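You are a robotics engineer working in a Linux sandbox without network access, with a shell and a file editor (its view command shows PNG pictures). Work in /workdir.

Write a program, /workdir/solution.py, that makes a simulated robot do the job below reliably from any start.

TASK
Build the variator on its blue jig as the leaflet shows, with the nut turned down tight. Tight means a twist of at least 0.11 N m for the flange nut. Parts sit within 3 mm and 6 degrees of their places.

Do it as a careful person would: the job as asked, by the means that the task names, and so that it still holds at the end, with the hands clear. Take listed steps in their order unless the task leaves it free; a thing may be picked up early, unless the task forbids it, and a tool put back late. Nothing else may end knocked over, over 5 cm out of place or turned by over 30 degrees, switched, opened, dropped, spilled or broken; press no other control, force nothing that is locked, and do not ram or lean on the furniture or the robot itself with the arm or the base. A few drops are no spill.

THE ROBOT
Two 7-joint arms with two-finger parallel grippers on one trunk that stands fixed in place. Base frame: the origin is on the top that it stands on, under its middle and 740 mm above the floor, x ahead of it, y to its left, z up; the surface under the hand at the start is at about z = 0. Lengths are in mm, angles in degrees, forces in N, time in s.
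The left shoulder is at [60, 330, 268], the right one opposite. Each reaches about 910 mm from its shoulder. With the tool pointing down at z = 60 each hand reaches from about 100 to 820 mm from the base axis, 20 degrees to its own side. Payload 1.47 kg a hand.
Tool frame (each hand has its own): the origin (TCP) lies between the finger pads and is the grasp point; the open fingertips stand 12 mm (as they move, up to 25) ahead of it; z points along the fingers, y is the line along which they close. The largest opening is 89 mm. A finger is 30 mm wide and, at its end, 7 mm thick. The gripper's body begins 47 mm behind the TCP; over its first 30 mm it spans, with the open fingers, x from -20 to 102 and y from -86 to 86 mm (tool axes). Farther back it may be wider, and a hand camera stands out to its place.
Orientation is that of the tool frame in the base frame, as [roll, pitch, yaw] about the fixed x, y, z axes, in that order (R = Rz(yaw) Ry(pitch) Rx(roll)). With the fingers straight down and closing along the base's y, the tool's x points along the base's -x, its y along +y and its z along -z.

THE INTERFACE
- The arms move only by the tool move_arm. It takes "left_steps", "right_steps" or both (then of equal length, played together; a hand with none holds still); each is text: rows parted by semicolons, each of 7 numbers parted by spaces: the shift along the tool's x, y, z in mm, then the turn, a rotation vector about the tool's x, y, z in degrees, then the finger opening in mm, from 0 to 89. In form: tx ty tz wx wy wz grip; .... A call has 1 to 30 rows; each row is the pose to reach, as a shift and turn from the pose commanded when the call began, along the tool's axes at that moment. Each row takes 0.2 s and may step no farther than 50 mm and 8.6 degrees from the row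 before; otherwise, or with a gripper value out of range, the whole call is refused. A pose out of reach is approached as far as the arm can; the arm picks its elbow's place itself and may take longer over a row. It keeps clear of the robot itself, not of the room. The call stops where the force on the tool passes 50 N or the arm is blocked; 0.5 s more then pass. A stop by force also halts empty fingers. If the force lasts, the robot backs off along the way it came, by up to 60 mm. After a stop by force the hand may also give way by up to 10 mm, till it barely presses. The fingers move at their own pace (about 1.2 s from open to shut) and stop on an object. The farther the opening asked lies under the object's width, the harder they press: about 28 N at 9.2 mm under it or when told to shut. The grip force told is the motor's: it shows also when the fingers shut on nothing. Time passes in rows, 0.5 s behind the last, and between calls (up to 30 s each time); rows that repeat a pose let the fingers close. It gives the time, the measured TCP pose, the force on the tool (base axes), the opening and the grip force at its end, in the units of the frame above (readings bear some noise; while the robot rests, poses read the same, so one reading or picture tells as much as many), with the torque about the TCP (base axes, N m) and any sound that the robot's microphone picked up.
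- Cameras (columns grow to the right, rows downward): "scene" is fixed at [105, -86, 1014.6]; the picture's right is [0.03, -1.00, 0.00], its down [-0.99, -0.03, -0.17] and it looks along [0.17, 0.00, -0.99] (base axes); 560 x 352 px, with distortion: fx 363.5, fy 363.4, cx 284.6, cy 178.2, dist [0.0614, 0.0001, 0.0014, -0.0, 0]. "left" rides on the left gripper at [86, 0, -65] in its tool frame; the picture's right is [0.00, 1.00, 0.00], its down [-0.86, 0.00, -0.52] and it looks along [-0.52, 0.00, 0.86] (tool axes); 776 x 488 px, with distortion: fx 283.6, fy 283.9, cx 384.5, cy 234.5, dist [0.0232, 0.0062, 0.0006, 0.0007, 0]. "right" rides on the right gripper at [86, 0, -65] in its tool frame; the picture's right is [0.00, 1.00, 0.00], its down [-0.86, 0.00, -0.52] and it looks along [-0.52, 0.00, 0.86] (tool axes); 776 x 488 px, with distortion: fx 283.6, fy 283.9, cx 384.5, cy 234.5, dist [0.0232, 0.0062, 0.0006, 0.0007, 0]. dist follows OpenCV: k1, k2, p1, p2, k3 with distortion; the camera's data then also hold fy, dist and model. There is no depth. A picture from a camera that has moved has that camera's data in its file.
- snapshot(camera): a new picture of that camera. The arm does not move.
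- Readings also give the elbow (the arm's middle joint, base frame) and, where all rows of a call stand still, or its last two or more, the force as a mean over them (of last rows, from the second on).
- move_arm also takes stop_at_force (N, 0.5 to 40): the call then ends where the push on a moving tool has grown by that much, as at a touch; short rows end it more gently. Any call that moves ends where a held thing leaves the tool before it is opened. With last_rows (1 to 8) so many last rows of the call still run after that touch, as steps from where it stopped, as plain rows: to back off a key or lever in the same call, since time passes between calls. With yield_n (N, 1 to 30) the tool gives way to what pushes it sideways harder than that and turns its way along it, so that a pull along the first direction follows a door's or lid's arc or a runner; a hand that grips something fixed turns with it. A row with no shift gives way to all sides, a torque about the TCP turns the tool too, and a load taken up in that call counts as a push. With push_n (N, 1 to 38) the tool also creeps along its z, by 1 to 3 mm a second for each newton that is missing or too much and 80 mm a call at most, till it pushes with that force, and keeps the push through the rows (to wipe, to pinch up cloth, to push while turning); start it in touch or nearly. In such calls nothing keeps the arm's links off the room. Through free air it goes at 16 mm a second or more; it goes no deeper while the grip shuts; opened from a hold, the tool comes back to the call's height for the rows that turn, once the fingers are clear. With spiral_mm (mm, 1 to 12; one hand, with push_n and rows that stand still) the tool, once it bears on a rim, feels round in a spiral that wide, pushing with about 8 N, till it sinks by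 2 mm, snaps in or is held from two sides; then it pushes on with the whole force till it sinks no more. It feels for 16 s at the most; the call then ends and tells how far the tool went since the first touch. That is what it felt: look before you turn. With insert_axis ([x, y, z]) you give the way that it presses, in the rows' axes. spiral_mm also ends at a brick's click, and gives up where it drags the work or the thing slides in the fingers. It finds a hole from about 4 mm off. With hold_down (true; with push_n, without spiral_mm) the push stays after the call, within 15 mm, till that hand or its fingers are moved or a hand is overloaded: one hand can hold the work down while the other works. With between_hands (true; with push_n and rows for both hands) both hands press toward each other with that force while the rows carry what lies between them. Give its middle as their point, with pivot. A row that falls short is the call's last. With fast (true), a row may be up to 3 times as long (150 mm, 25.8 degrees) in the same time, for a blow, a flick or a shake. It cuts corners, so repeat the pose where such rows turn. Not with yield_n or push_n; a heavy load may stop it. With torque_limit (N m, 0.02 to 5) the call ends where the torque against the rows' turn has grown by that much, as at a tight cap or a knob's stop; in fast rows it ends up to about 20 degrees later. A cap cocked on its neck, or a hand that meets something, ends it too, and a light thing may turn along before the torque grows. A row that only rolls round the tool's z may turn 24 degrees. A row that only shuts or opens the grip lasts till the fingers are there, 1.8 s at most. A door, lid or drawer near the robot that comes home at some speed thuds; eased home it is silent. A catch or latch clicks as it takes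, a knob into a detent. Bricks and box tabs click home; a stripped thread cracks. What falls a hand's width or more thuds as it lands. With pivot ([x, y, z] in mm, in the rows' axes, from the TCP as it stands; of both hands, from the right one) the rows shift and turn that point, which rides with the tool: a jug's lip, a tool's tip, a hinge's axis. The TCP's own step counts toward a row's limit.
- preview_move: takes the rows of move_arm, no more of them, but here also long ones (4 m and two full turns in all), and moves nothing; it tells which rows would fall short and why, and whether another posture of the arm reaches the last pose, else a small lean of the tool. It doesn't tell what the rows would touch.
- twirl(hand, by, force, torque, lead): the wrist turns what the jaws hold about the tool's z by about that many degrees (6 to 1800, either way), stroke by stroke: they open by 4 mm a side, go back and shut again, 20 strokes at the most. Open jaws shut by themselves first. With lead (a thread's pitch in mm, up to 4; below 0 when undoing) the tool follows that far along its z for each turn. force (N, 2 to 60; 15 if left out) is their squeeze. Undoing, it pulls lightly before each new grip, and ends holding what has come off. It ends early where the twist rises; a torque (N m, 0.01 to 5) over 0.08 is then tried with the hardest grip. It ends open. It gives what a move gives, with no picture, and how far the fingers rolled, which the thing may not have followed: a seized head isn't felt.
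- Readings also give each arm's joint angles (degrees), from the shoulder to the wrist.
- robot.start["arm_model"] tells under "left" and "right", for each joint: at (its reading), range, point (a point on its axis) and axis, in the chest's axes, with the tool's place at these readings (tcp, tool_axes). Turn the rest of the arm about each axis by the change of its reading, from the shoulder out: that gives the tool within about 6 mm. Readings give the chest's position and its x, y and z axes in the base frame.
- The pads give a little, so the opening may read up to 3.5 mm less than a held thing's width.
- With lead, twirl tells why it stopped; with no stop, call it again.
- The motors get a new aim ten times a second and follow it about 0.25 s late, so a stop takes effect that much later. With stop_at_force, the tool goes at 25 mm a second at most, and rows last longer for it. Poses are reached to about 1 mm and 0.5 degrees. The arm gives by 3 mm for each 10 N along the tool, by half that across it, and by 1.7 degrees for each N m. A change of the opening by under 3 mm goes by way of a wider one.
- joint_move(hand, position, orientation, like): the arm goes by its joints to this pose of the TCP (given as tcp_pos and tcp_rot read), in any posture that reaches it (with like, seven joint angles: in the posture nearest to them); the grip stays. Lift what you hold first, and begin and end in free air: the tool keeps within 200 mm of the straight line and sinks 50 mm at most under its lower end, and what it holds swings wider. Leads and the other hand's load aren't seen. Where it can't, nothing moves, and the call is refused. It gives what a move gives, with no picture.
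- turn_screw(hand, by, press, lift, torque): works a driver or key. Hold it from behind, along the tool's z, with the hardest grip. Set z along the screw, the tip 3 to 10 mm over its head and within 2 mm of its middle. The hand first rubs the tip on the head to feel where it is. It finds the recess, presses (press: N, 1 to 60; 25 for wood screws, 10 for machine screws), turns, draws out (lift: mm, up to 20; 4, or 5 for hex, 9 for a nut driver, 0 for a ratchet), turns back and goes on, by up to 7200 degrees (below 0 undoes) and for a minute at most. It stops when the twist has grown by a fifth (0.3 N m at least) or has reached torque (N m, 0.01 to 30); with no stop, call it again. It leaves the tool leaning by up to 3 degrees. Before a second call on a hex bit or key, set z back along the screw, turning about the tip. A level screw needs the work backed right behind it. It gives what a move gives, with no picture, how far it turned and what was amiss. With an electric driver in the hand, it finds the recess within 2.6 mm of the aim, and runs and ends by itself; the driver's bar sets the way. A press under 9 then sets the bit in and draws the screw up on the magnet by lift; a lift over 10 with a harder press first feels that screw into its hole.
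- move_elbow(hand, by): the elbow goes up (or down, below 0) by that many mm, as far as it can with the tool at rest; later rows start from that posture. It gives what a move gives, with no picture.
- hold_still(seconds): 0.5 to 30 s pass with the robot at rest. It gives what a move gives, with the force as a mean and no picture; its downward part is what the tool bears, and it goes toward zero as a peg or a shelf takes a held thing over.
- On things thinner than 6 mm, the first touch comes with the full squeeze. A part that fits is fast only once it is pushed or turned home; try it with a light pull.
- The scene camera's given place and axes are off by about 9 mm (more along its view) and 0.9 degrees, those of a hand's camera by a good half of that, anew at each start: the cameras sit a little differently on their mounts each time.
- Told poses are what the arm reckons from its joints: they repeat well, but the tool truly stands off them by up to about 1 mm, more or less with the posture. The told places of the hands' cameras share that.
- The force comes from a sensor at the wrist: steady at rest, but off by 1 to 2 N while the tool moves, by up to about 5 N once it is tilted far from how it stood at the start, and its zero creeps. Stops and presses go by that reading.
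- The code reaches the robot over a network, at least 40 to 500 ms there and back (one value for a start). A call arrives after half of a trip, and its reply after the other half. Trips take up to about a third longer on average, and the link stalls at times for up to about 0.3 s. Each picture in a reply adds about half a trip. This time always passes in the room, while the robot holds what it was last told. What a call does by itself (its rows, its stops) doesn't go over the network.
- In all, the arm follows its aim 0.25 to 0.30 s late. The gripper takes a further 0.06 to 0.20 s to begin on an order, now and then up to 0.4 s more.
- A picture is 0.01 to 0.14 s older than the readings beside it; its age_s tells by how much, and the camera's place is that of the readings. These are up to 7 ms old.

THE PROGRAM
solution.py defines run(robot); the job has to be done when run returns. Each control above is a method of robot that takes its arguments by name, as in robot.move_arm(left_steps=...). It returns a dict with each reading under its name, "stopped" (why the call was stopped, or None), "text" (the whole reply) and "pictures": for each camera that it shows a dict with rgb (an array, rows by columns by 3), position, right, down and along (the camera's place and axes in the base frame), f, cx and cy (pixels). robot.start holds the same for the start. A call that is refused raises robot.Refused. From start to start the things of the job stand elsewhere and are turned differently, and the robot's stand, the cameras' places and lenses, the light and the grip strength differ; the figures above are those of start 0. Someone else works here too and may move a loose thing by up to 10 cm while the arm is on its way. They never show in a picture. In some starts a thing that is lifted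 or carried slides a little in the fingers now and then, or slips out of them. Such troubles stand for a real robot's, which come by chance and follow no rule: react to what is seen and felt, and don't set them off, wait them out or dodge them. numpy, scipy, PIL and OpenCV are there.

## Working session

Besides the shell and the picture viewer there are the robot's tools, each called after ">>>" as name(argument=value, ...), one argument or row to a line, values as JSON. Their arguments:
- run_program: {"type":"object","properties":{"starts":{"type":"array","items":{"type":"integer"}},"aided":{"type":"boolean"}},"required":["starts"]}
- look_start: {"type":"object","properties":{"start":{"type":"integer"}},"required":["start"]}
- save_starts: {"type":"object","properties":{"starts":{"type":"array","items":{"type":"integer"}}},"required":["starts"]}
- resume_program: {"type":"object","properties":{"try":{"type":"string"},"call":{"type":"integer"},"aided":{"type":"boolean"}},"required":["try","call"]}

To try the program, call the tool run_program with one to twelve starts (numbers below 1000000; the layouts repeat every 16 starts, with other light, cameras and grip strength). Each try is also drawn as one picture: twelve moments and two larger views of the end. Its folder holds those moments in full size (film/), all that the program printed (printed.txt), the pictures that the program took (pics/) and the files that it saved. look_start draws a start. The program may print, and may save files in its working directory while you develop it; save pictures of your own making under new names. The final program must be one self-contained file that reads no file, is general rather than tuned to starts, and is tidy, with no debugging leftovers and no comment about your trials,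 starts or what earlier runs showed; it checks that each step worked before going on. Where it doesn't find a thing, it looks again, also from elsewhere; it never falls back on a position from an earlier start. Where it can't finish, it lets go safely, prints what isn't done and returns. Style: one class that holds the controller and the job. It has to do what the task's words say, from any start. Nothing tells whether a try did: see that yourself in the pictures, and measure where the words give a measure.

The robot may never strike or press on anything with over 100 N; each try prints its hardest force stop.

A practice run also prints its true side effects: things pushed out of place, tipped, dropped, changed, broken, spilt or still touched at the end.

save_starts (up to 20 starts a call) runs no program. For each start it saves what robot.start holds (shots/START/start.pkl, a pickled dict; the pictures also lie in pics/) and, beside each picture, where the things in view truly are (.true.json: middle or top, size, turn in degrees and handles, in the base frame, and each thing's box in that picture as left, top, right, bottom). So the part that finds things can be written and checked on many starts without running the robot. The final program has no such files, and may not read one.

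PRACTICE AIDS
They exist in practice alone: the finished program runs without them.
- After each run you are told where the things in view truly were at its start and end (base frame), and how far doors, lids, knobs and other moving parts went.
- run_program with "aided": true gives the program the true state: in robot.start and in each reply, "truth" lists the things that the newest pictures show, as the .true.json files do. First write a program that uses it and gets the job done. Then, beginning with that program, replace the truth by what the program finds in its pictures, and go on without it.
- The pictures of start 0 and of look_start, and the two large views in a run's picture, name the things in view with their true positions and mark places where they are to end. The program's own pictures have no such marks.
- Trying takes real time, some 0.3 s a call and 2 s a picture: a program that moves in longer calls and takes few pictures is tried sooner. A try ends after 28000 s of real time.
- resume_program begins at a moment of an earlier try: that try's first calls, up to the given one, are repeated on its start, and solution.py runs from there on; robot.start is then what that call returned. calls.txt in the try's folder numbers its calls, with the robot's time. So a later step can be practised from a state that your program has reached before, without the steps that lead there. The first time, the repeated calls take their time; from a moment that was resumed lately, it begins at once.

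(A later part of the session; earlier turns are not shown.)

View /workdir/dev/a.png

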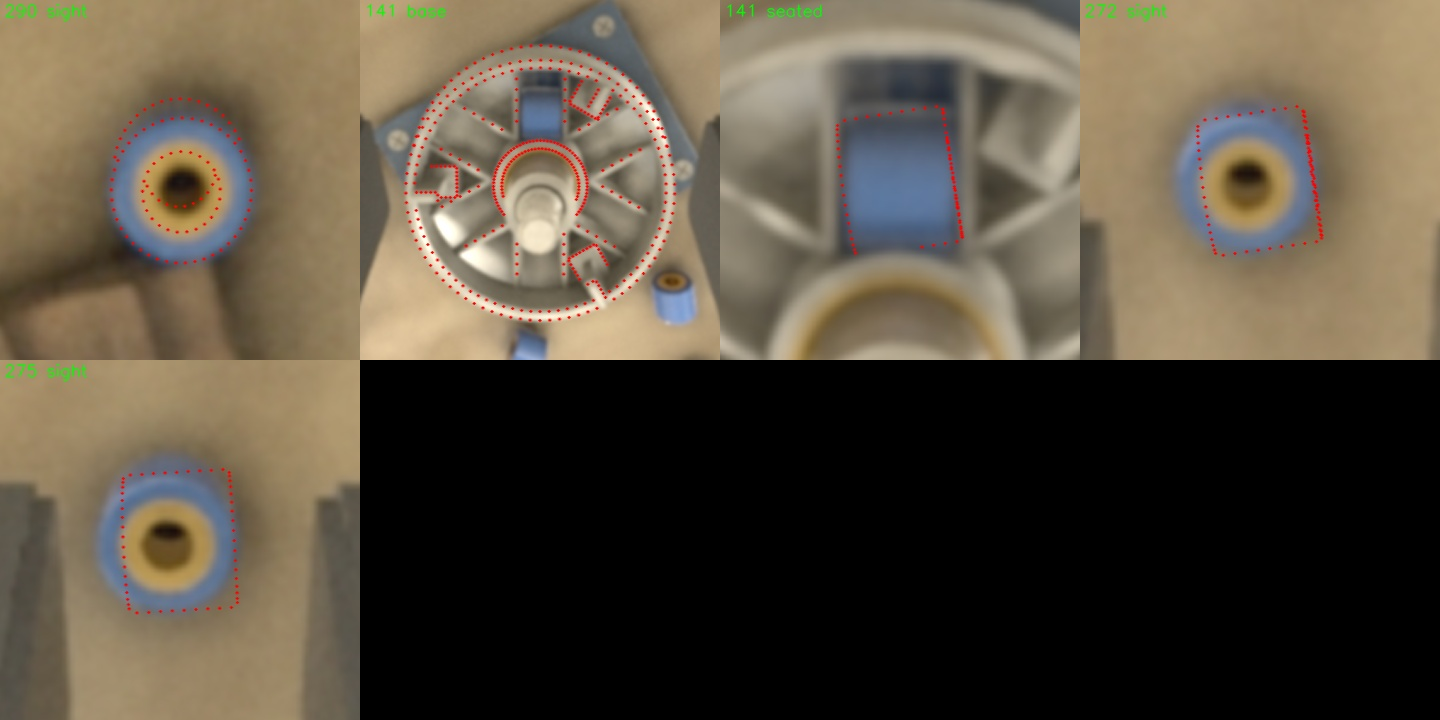

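```bash
cd /workdir/dev; wc -l p*.py; cat mk.sh; cat ed.py; cat p1_geometry.py p2_shapes.py
```

```text
  100 p1_geometry.py
  142 p2_shapes.py
  209 p3_vision.py
   76 p4_arm.py
  210 p5_map.py
  101 p6_grips.py
  709 p7_builder.py
    8 pick.py
 1555 total
#!/bin/bash
# usage: mk.sh [run call] ; env STOP=n EXP=file
cd /workdir/dev; cat p[1-9]_*.py dev_tail.py > ../solution.py
[ -n "$1" ] && echo "RESUME = ('$1', $2)" >> ../solution.py
[ -n "$STOP" ] && echo "STOP_AFTER = $STOP" >> ../solution.py
[ -n "$EXP" ] && cat $EXP >> ../solution.py
python -m py_compile ../solution.py && rm -rf ../__pycache__
def sub(f,a,b):
    s=open(f).read(); assert s.count(a)==1,(f,a,s.count(a)); open(f,'w').write(s.replace(a,b))
def between(f,a,b,new):
    s=open(f).read(); i=s.index(a); j=s.index(b,i); open(f,'w').write(s[:i]+new+s[j:])
f='p7_builder.py'
"""Builds the variator on its jig with a two-armed robot.

Lengths are in mm, angles in degrees. A pose is a pair (position, rotation matrix).
"""
import itertools
from operator import itemgetter
from types import SimpleNamespace as Record

import cv2
import numpy as np
from scipy import ndimage
from scipy.optimize import least_squares
from scipy.spatial.transform import Rotation

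HANDS = ("right", "left")
AHEAD, LEFT, UP = np.eye(3)
first = itemgetter(0)


# ---------------------------------------------------------------- geometry

def turn(vector):
    """The rotation matrix of a rotation vector."""
    return Rotation.from_rotvec(np.array(vector, float), degrees=True).as_matrix()


def turn_vector(matrix):
    return Rotation.from_matrix(matrix).as_rotvec(degrees=True)


def spin(angle):
    return turn(UP * angle)


def bearing(vector):
    return np.degrees(np.arctan2(vector[1], vector[0]))


def wrap(angle, period=360.0):
    return (angle + period / 2) % period - period / 2


def length(vectors):
    return np.linalg.norm(vectors, axis=-1)


def unit(vectors):
    return vectors / (length(vectors)[..., None] + 1e-12)


def apart(a, b):
    """The distance of points as seen from above."""
    return length(np.asarray(a)[..., :2] - np.asarray(b)[..., :2])


def at_height(point, z):
    return np.array([point[0], point[1], z], float)


def downward(heading, lean=0.0):
    """Tool axes with the fingers down and the camera looking toward the heading.

    A lean over 0 swings the fingertips toward the heading and lowers the camera.
    """
    return spin(heading) @ turn(-LEFT * lean) @ np.diag([-1.0, 1.0, -1.0])


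def compose(a, b):
    return a[0] + a[1] @ b[0], a[1] @ b[1]


def invert(pose):
    return -pose[1].T @ pose[0], pose[1].T


def raised(pose, by):
    return pose[0] + UP * by, pose[1]


def place_points(pose, points):
    return points @ pose[1].T + pose[0]


def block(centre, top, radius=0.0, half=(0, 0), axes=np.eye(3)):
    return Record(centre=at_height(centre, 0), top=top, radius=radius, half=np.array(half, float), axes=axes)


def rounded_gap(excess):
    """The distance from a box, given how far a point lies beyond it along each axis; below 0 inside it."""
    return length(np.maximum(excess, 0)) + np.minimum(excess.max(-1), 0)


def side_gap(points, body):
    return rounded_gap(abs(((points - body.centre) @ body.axes)[..., :2]) - body.half) - body.radius


def block_gap(points, body):
    return rounded_gap(np.stack([side_gap(points, body), points[..., 2] - body.top], -1))


# ---------------------------------------------------------------- the parts
# Each shape stands on z = 0 of its own frame. Edges are rows of a point and a tangent;
# "sides" are cylinders (radius, foot, top), whose outline depends on the view.

def ring(radius, z, centre=(0, 0)):
    a = np.linspace(0, 2 * np.pi, int(np.clip(radius * 5, 16, 84)), endpoint=False)
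    return np.c_[centre[0] + radius * np.cos(a), centre[1] + radius * np.sin(a), z + 0 * a,
                 -np.sin(a), np.cos(a), 0 * a]


def path(*corners, pitch=1.5):
    rows = []
    for a, b in itertools.pairwise(np.array(corners, float)):
        count = max(1, int(length(b - a) / pitch))
        share = (np.arange(count)[:, None] + 0.5) / count
        rows.append(np.c_[a + share * (b - a), np.tile(unit(b - a), (count, 1))])
    return np.vstack(rows)


def prism(corners, foot, top, pitch=1.5):
    loops = [path(*[(x, y, z) for x, y in corners + corners[:1]], pitch=pitch) for z in (foot, top)]
    return np.vstack(loops + [path((x, y, foot), (x, y, top), pitch=pitch) for x, y in corners])


def repeated(edges, times):
    return np.vstack([(edges.reshape(-1, 3) @ spin(360 * k / times).T).reshape(-1, 6) for k in range(times)])


def folded(x, y, times):
    """Coordinates along and across the nearest of so many equally spaced spokes."""
    angle = wrap(np.arctan2(y, x), 2 * np.pi / times)
    return np.hypot(x, y) * np.cos(angle), np.hypot(x, y) * np.abs(np.sin(angle))


def tube(radius, bore, height, tone):
    return Record(radius=radius, height=height, period=0, tone=tone, mark=(height, radius, bore),
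                  sides=[(radius, 0, height)],
                  edges=np.vstack([ring(r, z) for r in (radius, bore) for z in (0, height)]),
                  solid=lambda x, y, z, r: (r < radius) & (r > bore))


def jig_shape():
    corners = [(45, 60), (-45, 60), (-45, -60), (45, -60)]
    screws = [ring(4.45, 8.5, (x, y)) for x in (-36, 36) for y in (-51, 51)]
    return Record(radius=50, height=79, period=180, sides=[(15, 8, 16), (7.5, 16, 62), (6, 64, 77)],
                  edges=np.vstack([prism(corners, 0, 7.6, 5), ring(15, 16), ring(7.5, 62), ring(4.6, 79)] + screws),
                  solid=lambda x, y, z, r: ((abs(x) < 45) & (abs(y) < 60) & (z < 7.6)) | ((r < 15) & (z < 16))
                  | ((r < 7.5) & (z < 62)) | (r < np.minimum(6, 83.6 - z)))


def pulley_shape():
    """A rib lies along x; the roller channels lie 30 degrees to either side of it."""
    def solid(x, y, z, r):
        along, across = folded(x, y, 3)
        return (((r > 12.3) & (r < 17) & (z < 22)) | ((r > 44.2) & (r < 47) & (z > 10) & (z < 28))
                | ((r > 17) & (r < 50) & (z < 10)) | ((r < 45) & (along > 31) & (across < 6) & (z < 18))
                | ((r < 45) & (along > 35) & (across < 2)))

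    rib = [path((43, 2, 32), (35, 2, 32), (35, -2, 32), (43, -2, 32)),
           path((41, 6, 18), (31, 6, 18), (31, -6, 18), (41, -6, 18))]
    walls = [(path((20, y, 14.3), (40, y, 14.3), pitch=4).reshape(-1, 3) @ spin(30).T).reshape(-1, 6) for y in (-9, 9)]
    return Record(radius=50, height=33, period=120, tone="plain", mark=(22, 17, 14), sides=[(47, 12, 28)], solid=solid,
                  edges=np.vstack([ring(50, 10), ring(47, 28), ring(44.2, 27.3), ring(17, 22), ring(14, 22),
                                   repeated(np.vstack(rib), 3), repeated(np.vstack(walls), 6)]))


def ramp_shape():
    """A notch lies along x."""
    def solid(x, y, z, r):
        along, across = folded(x, y, 3)
        plate = (r < 43) & (z < 13 - r / 4) & (z > 10.7 - r / 4) & ~((along > 30.6) & (across < 6.6))
        return np.where(r < 18.4, (r > 7.6) & (z > 6) & (r + z < 38), plate)

    rim = ring(43, 2.3)
    notch = path((42.4, 6.6, 2.3), (30.6, 6.6, 5.2), (30.6, -6.6, 5.2), (42.4, -6.6, 2.3))
    return Record(radius=43, height=21, period=120, tone="plain", mark=(2, 43), sides=[(18.4, 9, 19.5)], solid=solid,
                  edges=np.vstack([rim[folded(*rim[:, :2].T, 3)[1] > 7], repeated(notch, 3), ring(7.6, 21),
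                                   ring(18.4, 19.6)]))


def guide_shape():
    """The slot opens toward x."""
    corners = [(-6, -6), (6, -6), (6, -2.5), (-2.45, -2.5), (-2.45, 2.5), (6, 2.5), (6, 6), (-6, 6)]
    return Record(radius=8.5, height=18, period=360, tone="dark", mark=(10,), sides=[], edges=prism(corners, 0.3, 17.7),
                  solid=lambda x, y, z, r: (abs(x) < 6) & (abs(y) < 6) & ((abs(y) > 2.5) | (x < -2.45)))


def nut_shape():
    """A corner lies along x."""
    corners = [tuple(spin(a)[:2, 0] * 10.8) for a in range(0, 360, 60)]
    return Record(radius=11.8, height=13, period=60, tone="plain", mark=(13, 10, 6.3), sides=[],
                  edges=np.vstack([prism(corners, 2.3, 13), ring(6.3, 13), ring(6.3, 0), ring(11.9, 0.2), ring(11.9, 2)]),
                  solid=lambda x, y, z, r: (r > 6.3) & np.where(z < 2, r < 11.6, folded(y, x, 6)[0] < 9.35))


def batten_shape():
    ridges = [path((x, -115, 13), (x, 115, 13), pitch=12) for x in (-11.8, -7.4, 7.4, 11.8)]
    return Record(radius=117, height=13, period=180, sides=[],
                  edges=np.vstack([prism([(22, 115), (-22, 115), (-22, -115), (22, -115)], 0, 8, 6)] + ridges),
                  solid=lambda x, y, z, r: (abs(x) < 22) & (abs(y) < 115) & ((z < 8) | (abs(abs(x) - 9.6) < 2.2)))


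SHAPES = {
    "jig": jig_shape(),
    "batten": batten_shape(),
    "spacer": tube(17, 7.7, 6, "plain"),
    "bush": tube(12, 7.7, 40, "plain"),
    "pulley": pulley_shape(),
    "roller": tube(9, 5, 14, "blue"),
    "ramp": ramp_shape(),
    "guide": guide_shape(),
    "washer": tube(14, 6.5, 4.5, "plain"),
    "nut": nut_shape(),
}


def is_inside(kind, points):
    x, y, z = np.moveaxis(points, -1, 0)
    return (z > 0) & (z < SHAPES[kind].height) & SHAPES[kind].solid(x, y, z, np.hypot(x, y))


def middle(kind, pose):
    return pose[0] + pose[1][:, 2] * SHAPES[kind].height / 2


def centred(kind, centre, axes):
    """The pose of a part with its middle at this place."""
    return centre - axes[:, 2] * SHAPES[kind].height / 2, axes


def blocks_of(kind, pose):
    """Upright blocks with rounded corners that enclose a thing."""
    shape, centre, axis = SHAPES[kind], middle(kind, pose), pose[1][:, 2]
    if kind == "jig":
        return [block(centre, 8, half=(45, 60), axes=pose[1]), block(centre, 16, 15), block(centre, 79, 7.5)]
    if abs(axis[2]) > 0.9 and kind not in ("guide", "batten"):
        return [block(centre, centre[2] + shape.height / 2, shape.radius)]
    axes = spin(bearing(pose[1][:, 0] if abs(axis[2]) > 0.9 else axis))
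    reach = abs((place_points(pose, shape.edges[:, :3]) - centre) @ axes).max(0)
    return [block(centre, centre[2] + reach[2], half=reach[:2], axes=axes)]
```

```bash
cd /workdir/dev; cat p3_vision.py p5_map.py
```

```text
# ---------------------------------------------------------------- pictures

WOOD = np.float32([110, 90, 60])


def tip_depth(opening):
    """How far the fingertips stand ahead of the TCP."""
    return np.sqrt(55.0 ** 2 - ((opening - 17) / 2) ** 2) - 29.5


def pack(image):
    return np.int16(np.clip(image, -32, 32) * 1000)


def sample(packed, pixels):
    """A packed image's values at a two-dimensional array of pixel positions."""
    return cv2.remap(packed, pixels.astype(np.float32), None, cv2.INTER_LINEAR) * np.float32(0.001)


def make_view(picture, hand, tool, opening):
    """A picture with its camera, its tones as against the wood's and its fields of edge directions."""
    axes = Rotation.from_matrix(np.array([picture[k] for k in ("right", "down", "along")], float).T).as_matrix()
    told, colours = (np.array(picture["position"], float), axes), picture["rgb"][..., :3] + np.float32(4)
    view = Record(size=np.array(colours.shape[1::-1]), hand=hand, tool=tool, opening=opening, told=told, camera=told,
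                  focal=np.array([picture["f"], picture.get("fy", picture["f"])]),
                  centre=np.array([picture["cx"], picture["cy"]]), dist=picture.get("dist", np.zeros(5)))
    table = np.stack(np.meshgrid(np.arange(50, 490, 6), np.arange(-480, 330, 6), 0), -1)[:, :, 0]
    columns, rows = project(view, table)[in_sight(view, table)].astype(int).T
    wood = np.median(colours[rows, columns] if len(rows) > 100 else colours.reshape(-1, 3), axis=0)
    tones = np.sqrt(cv2.GaussianBlur(colours / wood, (0, 0), 0.6) * WOOD)
    field = edge_field(tones)
    view.tones, view.fields = pack(tones), (pack(field), pack(cv2.GaussianBlur(field, (0, 0), 1.0) * 1.2))
    return view


def shades_at(view, pixels):
    """The colours at these pixels, as multiples of the wood's."""
    return sample(view.tones, pixels) ** 2 / WOOD


def edge_field(tones):
    """At each pixel the edge's strength (up to 1) and its doubled direction, as a vector."""
    gx, gy = (cv2.Sobel(tones, cv2.CV_32F, k, 1 - k, scale=1 / 8) for k in (1, 0))
    xx, xy, yy = (gx * gx).sum(2), (gx * gy).sum(2), (gy * gy).sum(2)
    return np.dstack([xx - yy, 2 * xy]) / (xx + yy + 0.25 ** 2)[..., None]


def remounted(view, mount):
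    """The camera's pose with a shift and a turn on its mount."""
    return compose(view.told, (mount[:3], turn(mount[3:])))


def project(view, points, camera=None):
    position, axes = camera or view.camera
    local = (points - position) @ axes
    depth = np.maximum(local[..., 2], 1e-3)
    x, y = np.clip(local[..., 0] / depth, -3, 3), np.clip(local[..., 1] / depth, -3, 3)
    k1, k2, p1, p2, k3 = view.dist
    r2 = x * x + y * y
    gain = 1 + r2 * (k1 + r2 * (k2 + r2 * k3))
    return np.stack([x * gain + 2 * p1 * x * y + p2 * (r2 + 2 * x * x),
                     y * gain + 2 * p2 * x * y + p1 * (r2 + 2 * y * y)], -1) * view.focal + view.centre


def in_sight(view, points, margin=3):
    """Which points lie in the picture and not behind the hand's own fingers."""
    pixels = project(view, points)
    seen = ((pixels > margin) & (pixels < view.size - [margin + 1, 50])).all(-1)
    if view.tool is not None:
        eye = place_points(invert(view.tool), view.camera[0])
        ray = place_points(invert(view.tool), points) - eye
        tip = tip_depth(view.opening)
        for out, behind in ((0, -1), (3, -1), (7.5, -1), (13, 7), (20, 24), (30, 30), (42, 36)):
            share = (view.opening / 2 + out - eye[1] * np.sign(ray[..., 1])) / (abs(ray[..., 1]) + 1e-6)
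            x, z = eye[0] + share * ray[..., 0], eye[2] + share * ray[..., 2]
            seen &= ~((share < 1) & (abs(x) < 18) & (z < tip - behind))
    return seen


def visible_edges(view, kind, pose, others=()):
    """The edge points of a part that the camera sees, in the part's frame, and their normals in the picture."""
    shape = SHAPES[kind]
    eye = place_points(invert(pose), view.camera[0])
    edges = [shape.edges]
    for radius, foot, top in shape.sides:
        if apart(eye, UP) > radius * 1.5:
            for side in (-1, 1):
                x, y = spin(bearing(eye) + side * np.degrees(np.arccos(radius / apart(eye, UP))))[:2, 0] * radius
                edges.append(path((x, y, foot), (x, y, top)))
    points, tangents = np.hsplit(np.vstack(edges), 2)
    rays = points[:, None] + unit(eye - points)[:, None] * np.geomspace(0.8, 90, 36)[:, None]
    seen = ~is_inside(kind, rays).any(1)
    for other, place in others:
        seen &= ~is_inside(other, place_points(compose(invert(place), pose), rays)).any(1)
    world = place_points(pose, points)
    along = project(view, world + tangents @ pose[1].T) - project(view, world)
    seen &= in_sight(view, world) & (length(along) > 0.3 * view.focal[0] / length(eye))
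    return points[seen], unit(along[seen])[:, ::-1] * [-1, 1]


def support(view, kind, pose, shifts=np.zeros((1, 3)), others=(), coarse=False):
    """How well the picture's edges follow the part's (up to 1) for each shift, and on how many points."""
    points, normals = visible_edges(view, kind, pose, others)
    if len(points) < 8:
        return np.zeros(len(shifts)), 0
    found = sample(view.fields[coarse], project(view, place_points(pose, points) + shifts[:, None]))
    doubled = np.c_[normals[:, 0] ** 2 - normals[:, 1] ** 2, 2 * normals.prod(1)]
    return (found * doubled).sum(2).mean(1), len(points)


def score(views, kind, pose, shifts=np.zeros((1, 3)), others=(), coarse=False):
    results = [support(view, kind, pose, shifts, others, coarse) for view in views]
    return sum(value * count for value, count in results) / max(20, sum(count for _, count in results))


def match_edges(view, kind, pose, reach, others=()):
    """For each visible edge point the nearest strong edge across it: points, pixels, normals, weights."""
    points, normals = visible_edges(view, kind, pose, others)
    if not len(points):
        return points, normals, normals, np.zeros(0)
    pixels = project(view, place_points(pose, points))
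    steps = np.arange(-reach - 0.5, reach + 0.6, 0.25)
    across = pixels[:, None] + steps[:, None] * normals[:, None]
    profile = sum(sample(view.tones, across + k * normals[:, None, ::-1] * [-1, 1]) for k in (-1, 0, 1)) / 3
    slope, steps = length(profile[:, 4:] - profile[:, :-4]), steps[2:-2]
    slope = ndimage.gaussian_filter1d(slope, 1.5, axis=1, mode="nearest")
    peaks = (slope[:, 1:-1] >= slope[:, :-2]) & (slope[:, 1:-1] > slope[:, 2:])
    merit = peaks * np.sqrt(slope[:, 1:-1]) * np.exp(-(steps[1:-1] / reach) ** 2)
    best, rows = merit.argmax(1) + 1, np.arange(len(points))
    before, peak, after = (slope[rows, best + k] for k in (-1, 0, 1))
    offset = steps[best] + 0.125 * (before - after) / np.minimum(before - 2 * peak + after, -1e-6)
    weights = peaks.any(1) * peak ** 2 / (peak ** 2 + 0.5 ** 2)
    return points, pixels + np.clip(offset, -reach, reach)[:, None] * normals, normals, weights


def misfit(view, match, pose, camera=None):
    """The robustly weighted distances of a part's edge points from their matches."""
    points, pixels, normals, weights = match
    error = ((project(view, place_points(pose, points), camera) - pixels) * normals).sum(1) / 0.4
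    return np.sign(error) * np.sqrt(weights * np.log1p(error ** 2))


def refine(views, kind, pose, freedom, others=(), reaches=(3, 2, 1.5), frame=np.eye(3)):
    """Fits a part's pose to the edges; freedom is the likely shift and turn along each axis of the frame."""
    free = np.flatnonzero(freedom)
    centre, axes = middle(kind, pose), pose[1]

    def moved(values):
        change = np.zeros(6)
        change[free] = values * np.array(freedom)[free]
        return centred(kind, centre + frame @ change[:3], turn(frame @ change[3:]) @ axes)

    def residuals(values):
        return np.concatenate([misfit(v, m, moved(values)) for v, m in zip(views, matches)] + [values])

    values = np.zeros(len(free))
    for reach in reaches:
        matches = [match_edges(view, kind, moved(values), reach, others) for view in views]
        values = least_squares(residuals, values, method="lm", xtol=1e-3, ftol=1e-4).x
    return moved(values)


def search(views, kind, poses, span, others=()):
    """The best fit near any of the poses, shifted on the level by up to span: (score, pose)."""
    step = 1.5 * min(length(view.camera[0] - poses[0][0]) for view in views) / views[0].focal[0]
    offsets = np.linspace(-span, span, 1 + 2 * int(np.ceil(span / step)))
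    shifts = np.array([(x, y, 0) for x in offsets for y in offsets])
    rough = []
    for pose in poses:
        scores = score(views, kind, pose, shifts, others, coarse=True)
        rough.append((scores.max(), (pose[0] + shifts[scores.argmax()], pose[1])))
    fits = []
    for _, pose in sorted(rough, key=first, reverse=True)[:3]:
        round_about = SHAPES[kind].period == 0 and abs(pose[1][2, 2]) > 0.9
        pose = refine(views, kind, pose, [2, 2, 0, 0, 0, 0 if round_about else 8], others, (2.5, 1.5))
        fits.append((score(views, kind, pose, others=others)[0], pose))
    return max(fits, key=first)


def fit_mount(views, jig):
    """How the camera truly sits on its hand, and the jig's pose, from pictures of the jig."""
    sights = []
    for view in views:
        view.camera = view.told
        if in_sight(view, jig[0]) and length(view.camera[0] - jig[0]) < 400:
            _, pose = search([view], "jig", [raised(jig, z) for z in range(-18, 19, 6)], 20)
            pose = refine([view], "jig", pose, [3, 3, 6, 1, 1, 2], reaches=(4, 3, 2, 1.5))
            if score([view], "jig", pose)[0] > 0.45:
                sights.append((view, match_edges(view, "jig", pose, 1.5), pose))
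    if len(sights) < 3:
        return None

    def jig_pose(values):
        return at_height(values[6:8], 0), spin(values[8])

    def first_residuals(values):
        seen = [compose(remounted(view, values[:6]), compose(invert(view.told), pose)) for view, _, pose in sights]
        return np.concatenate([np.r_[pose[0] - jig_pose(values)[0], turn_vector(pose[1] @ spin(-values[8]))]
                               for pose in seen] + [values[:6] / [5, 5, 5, 0.6, 0.6, 0.6] * 0.3])

    def residuals(values):
        return np.concatenate([misfit(view, match, jig_pose(values), remounted(view, values[:6]))
                               for view, match, _ in sights] + [values[:6] / [5, 5, 5, 0.6, 0.6, 0.6]])

    values = least_squares(first_residuals, np.r_[np.zeros(6), jig[0][:2], bearing(jig[1][:, 0])], loss="soft_l1").x
    values = least_squares(residuals, values, method="lm").x
    return values[:6], jig_pose(values)


# ---------------------------------------------------------------- the table from above
# Maps have a pixel for each mm; rows run along x and columns along y.

MAP_CORNER, MAP_SIZE = np.array([-60, -720]), (760, 1200)
FEET = block((60, 330), 330, 50), block((60, -330), 330, 50), block((0, 0), 110, 50)  # of the arms and the camera post
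NUT_ON_SIDE = 104  # its tilt when it lies on its flange's rim and a flat
LEAST_MERIT = {"plain": 0.48, "blue": 0.33, "dark": 0.3}  # the edge score from which a fit counts as a part


def map_points(z, step=1):
    x, y = (MAP_CORNER[k] + np.arange(0, MAP_SIZE[k], step) + (step - 1) / 2 for k in (0, 1))
    return np.stack(np.broadcast_arrays(x[:, None], y, z), -1, dtype=np.float32)


def map_value(image, points):
    cells = np.clip(np.round(points[..., :2] - MAP_CORNER).astype(int), 0, np.array(MAP_SIZE) - 1)
    return image[cells[..., 0], cells[..., 1]]


def vantage(view, points):
    """How well a view shows these points: high from near and from straight above, 0 if hidden."""
    ray = view.camera[0] - points
    seen = in_sight(view, points)
    for foot in FEET:
        share = np.clip(((foot.centre - points) * ray)[..., :2].sum(-1) / (apart(ray, UP) ** 2 + 1), 0, 1)
        seen &= block_gap(points + ray * share[..., None], foot) > 0
    return seen * unit(ray)[..., 2] ** 6 * (300 / length(ray)) ** 2


def overhead(views, z):
    """The views merged into a map of colours at one height, and the weight behind each pixel."""
    points, total, weights = map_points(z, 5), 0, 1e-6
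    for view in views:
        pixels = cv2.resize(project(view, points).astype(np.float32), MAP_SIZE[::-1])
        weight = vantage(view, points).astype(np.float32)
        weight *= cv2.blur(cv2.erode(np.float32(weight > 0), np.ones((3, 3))), (3, 3))
        weight = cv2.resize(weight, MAP_SIZE[::-1])
        total, weights = total + shades_at(view, pixels) * weight[..., None], weights + weight
    return (total + 1e-6) / weights[..., None], weights


def colour_marks(shades):
    """Lightness, blueness and yellowness as against the wood."""
    red, green, blue = np.moveaxis(np.log(shades + 1e-3), -1, 0)
    return (red + green + blue) / 3, blue - red, green - 0.6 * red - 0.4 * blue


def surroundings(image, size):
    """The median of a map over a window of this size."""
    coarse = cv2.resize(image, None, fx=0.125, fy=0.125, interpolation=cv2.INTER_AREA)
    return cv2.resize(ndimage.median_filter(coarse, size // 8), image.shape[::-1])


def patches(mask, half, tolerance):
    """The poses of a mask's oblong patches of about these half sizes, the nearest first."""
    mask = cv2.morphologyEx(np.uint8(mask), cv2.MORPH_CLOSE, np.ones((5, 5), np.uint8))
    mask = cv2.morphologyEx(mask, cv2.MORPH_OPEN, cv2.getStructuringElement(cv2.MORPH_ELLIPSE, (35, 35)))
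    poses = []
    for outline in cv2.findContours(mask.T.copy(), cv2.RETR_EXTERNAL, cv2.CHAIN_APPROX_SIMPLE)[0]:
        centre, sides, angle = cv2.minAreaRect(outline)
        if (abs(np.sort(sides) / 2 - half) < tolerance).all():
            poses.append((at_height(centre + MAP_CORNER, 0), spin(wrap(angle + 90 * (sides[0] > sides[1]), 180))))
    return sorted(poses, key=lambda pose: length(pose[0]))


def blue_plates(views):
    return patches(colour_marks(cv2.GaussianBlur(overhead(views, 8)[0], (0, 0), 2))[1] > 0.35, (45, 60), 16)


def read_room(views, room, jig):
    """The wall at the table's right edge, the leaflet's foot, the batten and how far bare wood reaches."""
    shades, weights = overhead(views, 0)
    light, blue, yellow = colour_marks(cv2.GaussianBlur(shades, (0, 0), 1.5))
    x, y, _ = np.moveaxis(map_points(0), -1, 0)
    seen = weights > 0.001
    strip = seen & (x > 150) & (x < 450)
    wood = (strip & (blue < 0.15)).sum(0) > np.maximum(0.6 * strip.sum(0), 20)
    wall = y[0, ndimage.binary_opening(wood, np.ones(15)).argmax()]
    paper = seen & (blue > 0.2) & (light > -0.3) & (x > 400) & (y > wall + 20) & (y < 320)
    paper = ndimage.binary_opening(paper, np.ones((5, 150)))
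    leaflet = room.leaflet
    if paper.any():
        foot = y[paper & (x < x[paper].min() + 15)]
        leaflet = x[paper].min(), foot.min(), foot.max()
    dark = (yellow - surroundings(yellow, 200) < -0.025) | (light - surroundings(light, 200) < -0.3)
    battens = []
    for centre, axes in patches(dark & seen & (y > wall + 20), (30, 122), 25):
        poses = [(centre, spin(angle) @ axes) for angle in range(-6, 7)]
        merit, pose = search(best_views(views, centre, 3), "batten", poses, 16)
        if merit > 0.3:
            battens.append(Record(kind="batten", pose=pose))
    table = (y > wall + 8) & ((x < leaflet[0] - 3) | (y < leaflet[1] - 40) | (y > leaflet[2] + 40))
    table &= np.all([apart(map_points(0), foot.centre) > foot.radius + 18 for foot in FEET], 0)
    bare = ndimage.distance_transform_edt(table & seen & ~dark & (blue < 0.25) & (yellow < 0.08))
    return Record(wall=wall, jamb=jig[0] - 130, left=wall + 860, leaflet=leaflet, battens=battens, table=table, bare=bare)


def likeness(views, kind, tumbled=False):
    """A map that is high where a part of this kind may be."""
    shape = SHAPES[kind]
    shades, weights = overhead(views, shape.mark[0] if not tumbled else shape.radius)
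    light, blue, _ = colour_marks(shades)
    if shape.tone == "blue":
        blue = cv2.GaussianBlur(blue, (0, 0), 2)
        found = cv2.morphologyEx(blue, cv2.MORPH_TOPHAT, np.ones((35, 35), np.uint8)) * (blue > 0.4)
        found = cv2.GaussianBlur(found, (0, 0), 4) - 0.12
    elif shape.tone == "dark":
        found = cv2.GaussianBlur(surroundings(light, 80) - light, (0, 0), 4) - 0.25
    else:
        field = edge_field(np.sqrt(shades * WOOD))
        if tumbled:
            found = cv2.GaussianBlur(length(field), (0, 0), 7) - 0.15
        else:
            rows, columns = np.mgrid[-50:51, -50:51]
            rings = sum(np.exp(-(np.hypot(rows, columns) - radius) ** 2) / radius for radius in shape.mark[1:])
            doubled = 2 * np.arctan2(rows, columns)
            found = sum(cv2.filter2D(field[..., k], -1, rings * wave(doubled) / rings.sum())
                        for k, wave in enumerate((np.cos, np.sin))) - 0.15
    return found * (weights > 0.01)


def peaks(image, spacing, count):
    """The places of a map's highest peaks over 0."""
    top = cv2.dilate(image, np.ones((spacing, spacing), np.uint8))
    cells = np.argwhere((image == top) & (image > 0))
    return [at_height(cell + MAP_CORNER, 0) for cell in sorted(cells, key=lambda cell: -image[tuple(cell)])[:count]]


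def resting_poses(kind, spot, floors=(0,), tumbled=False):
    """The ways in which a part may rest at a spot."""
    shape = SHAPES[kind]
    stances = [(np.eye(3), shape.height / 2, shape.period)]
    if kind == "roller" or (tumbled and kind == "bush"):
        stances.append((turn(AHEAD * 90), shape.radius, 180))
    if tumbled and kind == "guide":
        stances += [(turn(AHEAD * 90), 6, 360), (turn(LEFT * 90), 6, 180), (turn(LEFT * -90), 6, 180)]
    if tumbled and kind == "nut":
        stances += [(turn(AHEAD * 180), 6.5, 60), (turn(AHEAD * NUT_ON_SIDE), 11, 360)]
    step = 15 if shape.radius < 20 else 4
    return [centred(kind, at_height(spot, floor + rest), spin(angle) @ axes)
            for floor in floors for axes, rest, period in stances for angle in range(0, max(period, 1), step)]


def best_views(views, point, count=2):
    """The views that show a point best, each from another side."""
    ranked = sorted(((vantage(view, point) * in_sight(view, point, 25), view) for view in views), key=lambda v: -v[0])
    chosen = []
    for worth, view in ranked:
        ray = unit(view.camera[0] - point)
        if worth > 0.1 * ranked[0][0] and all(ray @ unit(other.camera[0] - point) < 0.97 for other in chosen):
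            chosen.append(view)
    return chosen[:count]


def floors_at(things, spot):
    """The heights on which a small part may rest at this spot."""
    floors = set()
    for radius in (2, 6):
        columns = at_height(spot, 0) + ring(radius, 0)[:, None, :3] + np.arange(0.5, 80)[:, None] * UP
        filled = [columns[is_inside(kind, place_points(invert(pose), columns))][:, 2] + 0.5
                  for kind, pose in neighbours(things, spot) if kind != "roller"]
        floors.add(np.concatenate(filled + [[0]]).max())
    return floors


def has_tone(view, kind, pose):
    """Whether a dark or blue part shows its colour inside its outline; edges alone also match the jig or the batten."""
    inner = 0.7 * place_points(pose, SHAPES[kind].edges[:, :3]) + 0.3 * middle(kind, pose)
    shades = shades_at(view, project(view, inner)[None])[0]
    light, blue, _ = colour_marks(np.median(shades, 0))
    toned = {"dark": light < (-0.42 if -0.15 < blue < 0.5 else -1.1), "blue": np.percentile(colour_marks(shades)[1], 75) > 0.97}
    return SHAPES[kind].tone == "plain" or (toned[SHAPES[kind].tone] and in_sight(view, middle(kind, pose)))


def is_plausible(views, kind, pose, merit):
    """Whether a fit with this edge score is a part: its tone is right and not too much of it is said to be hidden."""
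    least = LEAST_MERIT[SHAPES[kind].tone]
    return merit > least and score(views, kind, pose)[0] > 0.6 * least and any(has_tone(view, kind, pose) for view in views)


def find_parts(views, room, kind, count, known, near=None, tumbled=False):
    """Up to so many parts of a kind, besides the known things; near is a place and a radius to keep to."""
    shape, points = SHAPES[kind], map_points(0)
    plain = shape.tone == "plain" and not tumbled
    found = likeness(views, kind, tumbled) * room.table
    found *= apart(points, near[0]) < near[1] if near else points[..., 1] < room.left

    def vacant(spot):
        return all(apart(spot, middle(thing.kind, thing.pose)) > 8 for thing in known + parts)

    parts, fits = [], []
    spots = (spot for spot in peaks(found, 9, 300) if vacant(spot) and max(floors_at(known, spot)) < (1 if plain else 17))
    for spot in itertools.islice(spots, count + 7):
        nearest, others, floors = best_views(views, at_height(spot, 10)), neighbours(known, spot), floors_at(known, spot)
        if not nearest:
            continue
        merit, pose = search(nearest, kind, resting_poses(kind, spot, floors, tumbled), 3 if plain else 6, others)
        if is_plausible(nearest, kind, pose, merit):
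            fits.append((merit + (0 if plain else 0.5 * map_value(found, spot)), merit, pose))
    for _, merit, pose in sorted(fits, key=first, reverse=True):
        if vacant(middle(kind, pose)):
            parts.append(Record(kind=kind, pose=pose, merit=merit))
    return parts[:count]


def neighbours(things, point):
    """The things that may hide something at this point."""
    return [(thing.kind, thing.pose) for thing in things if apart(thing.pose[0], point) < SHAPES[thing.kind].radius + 50]
```

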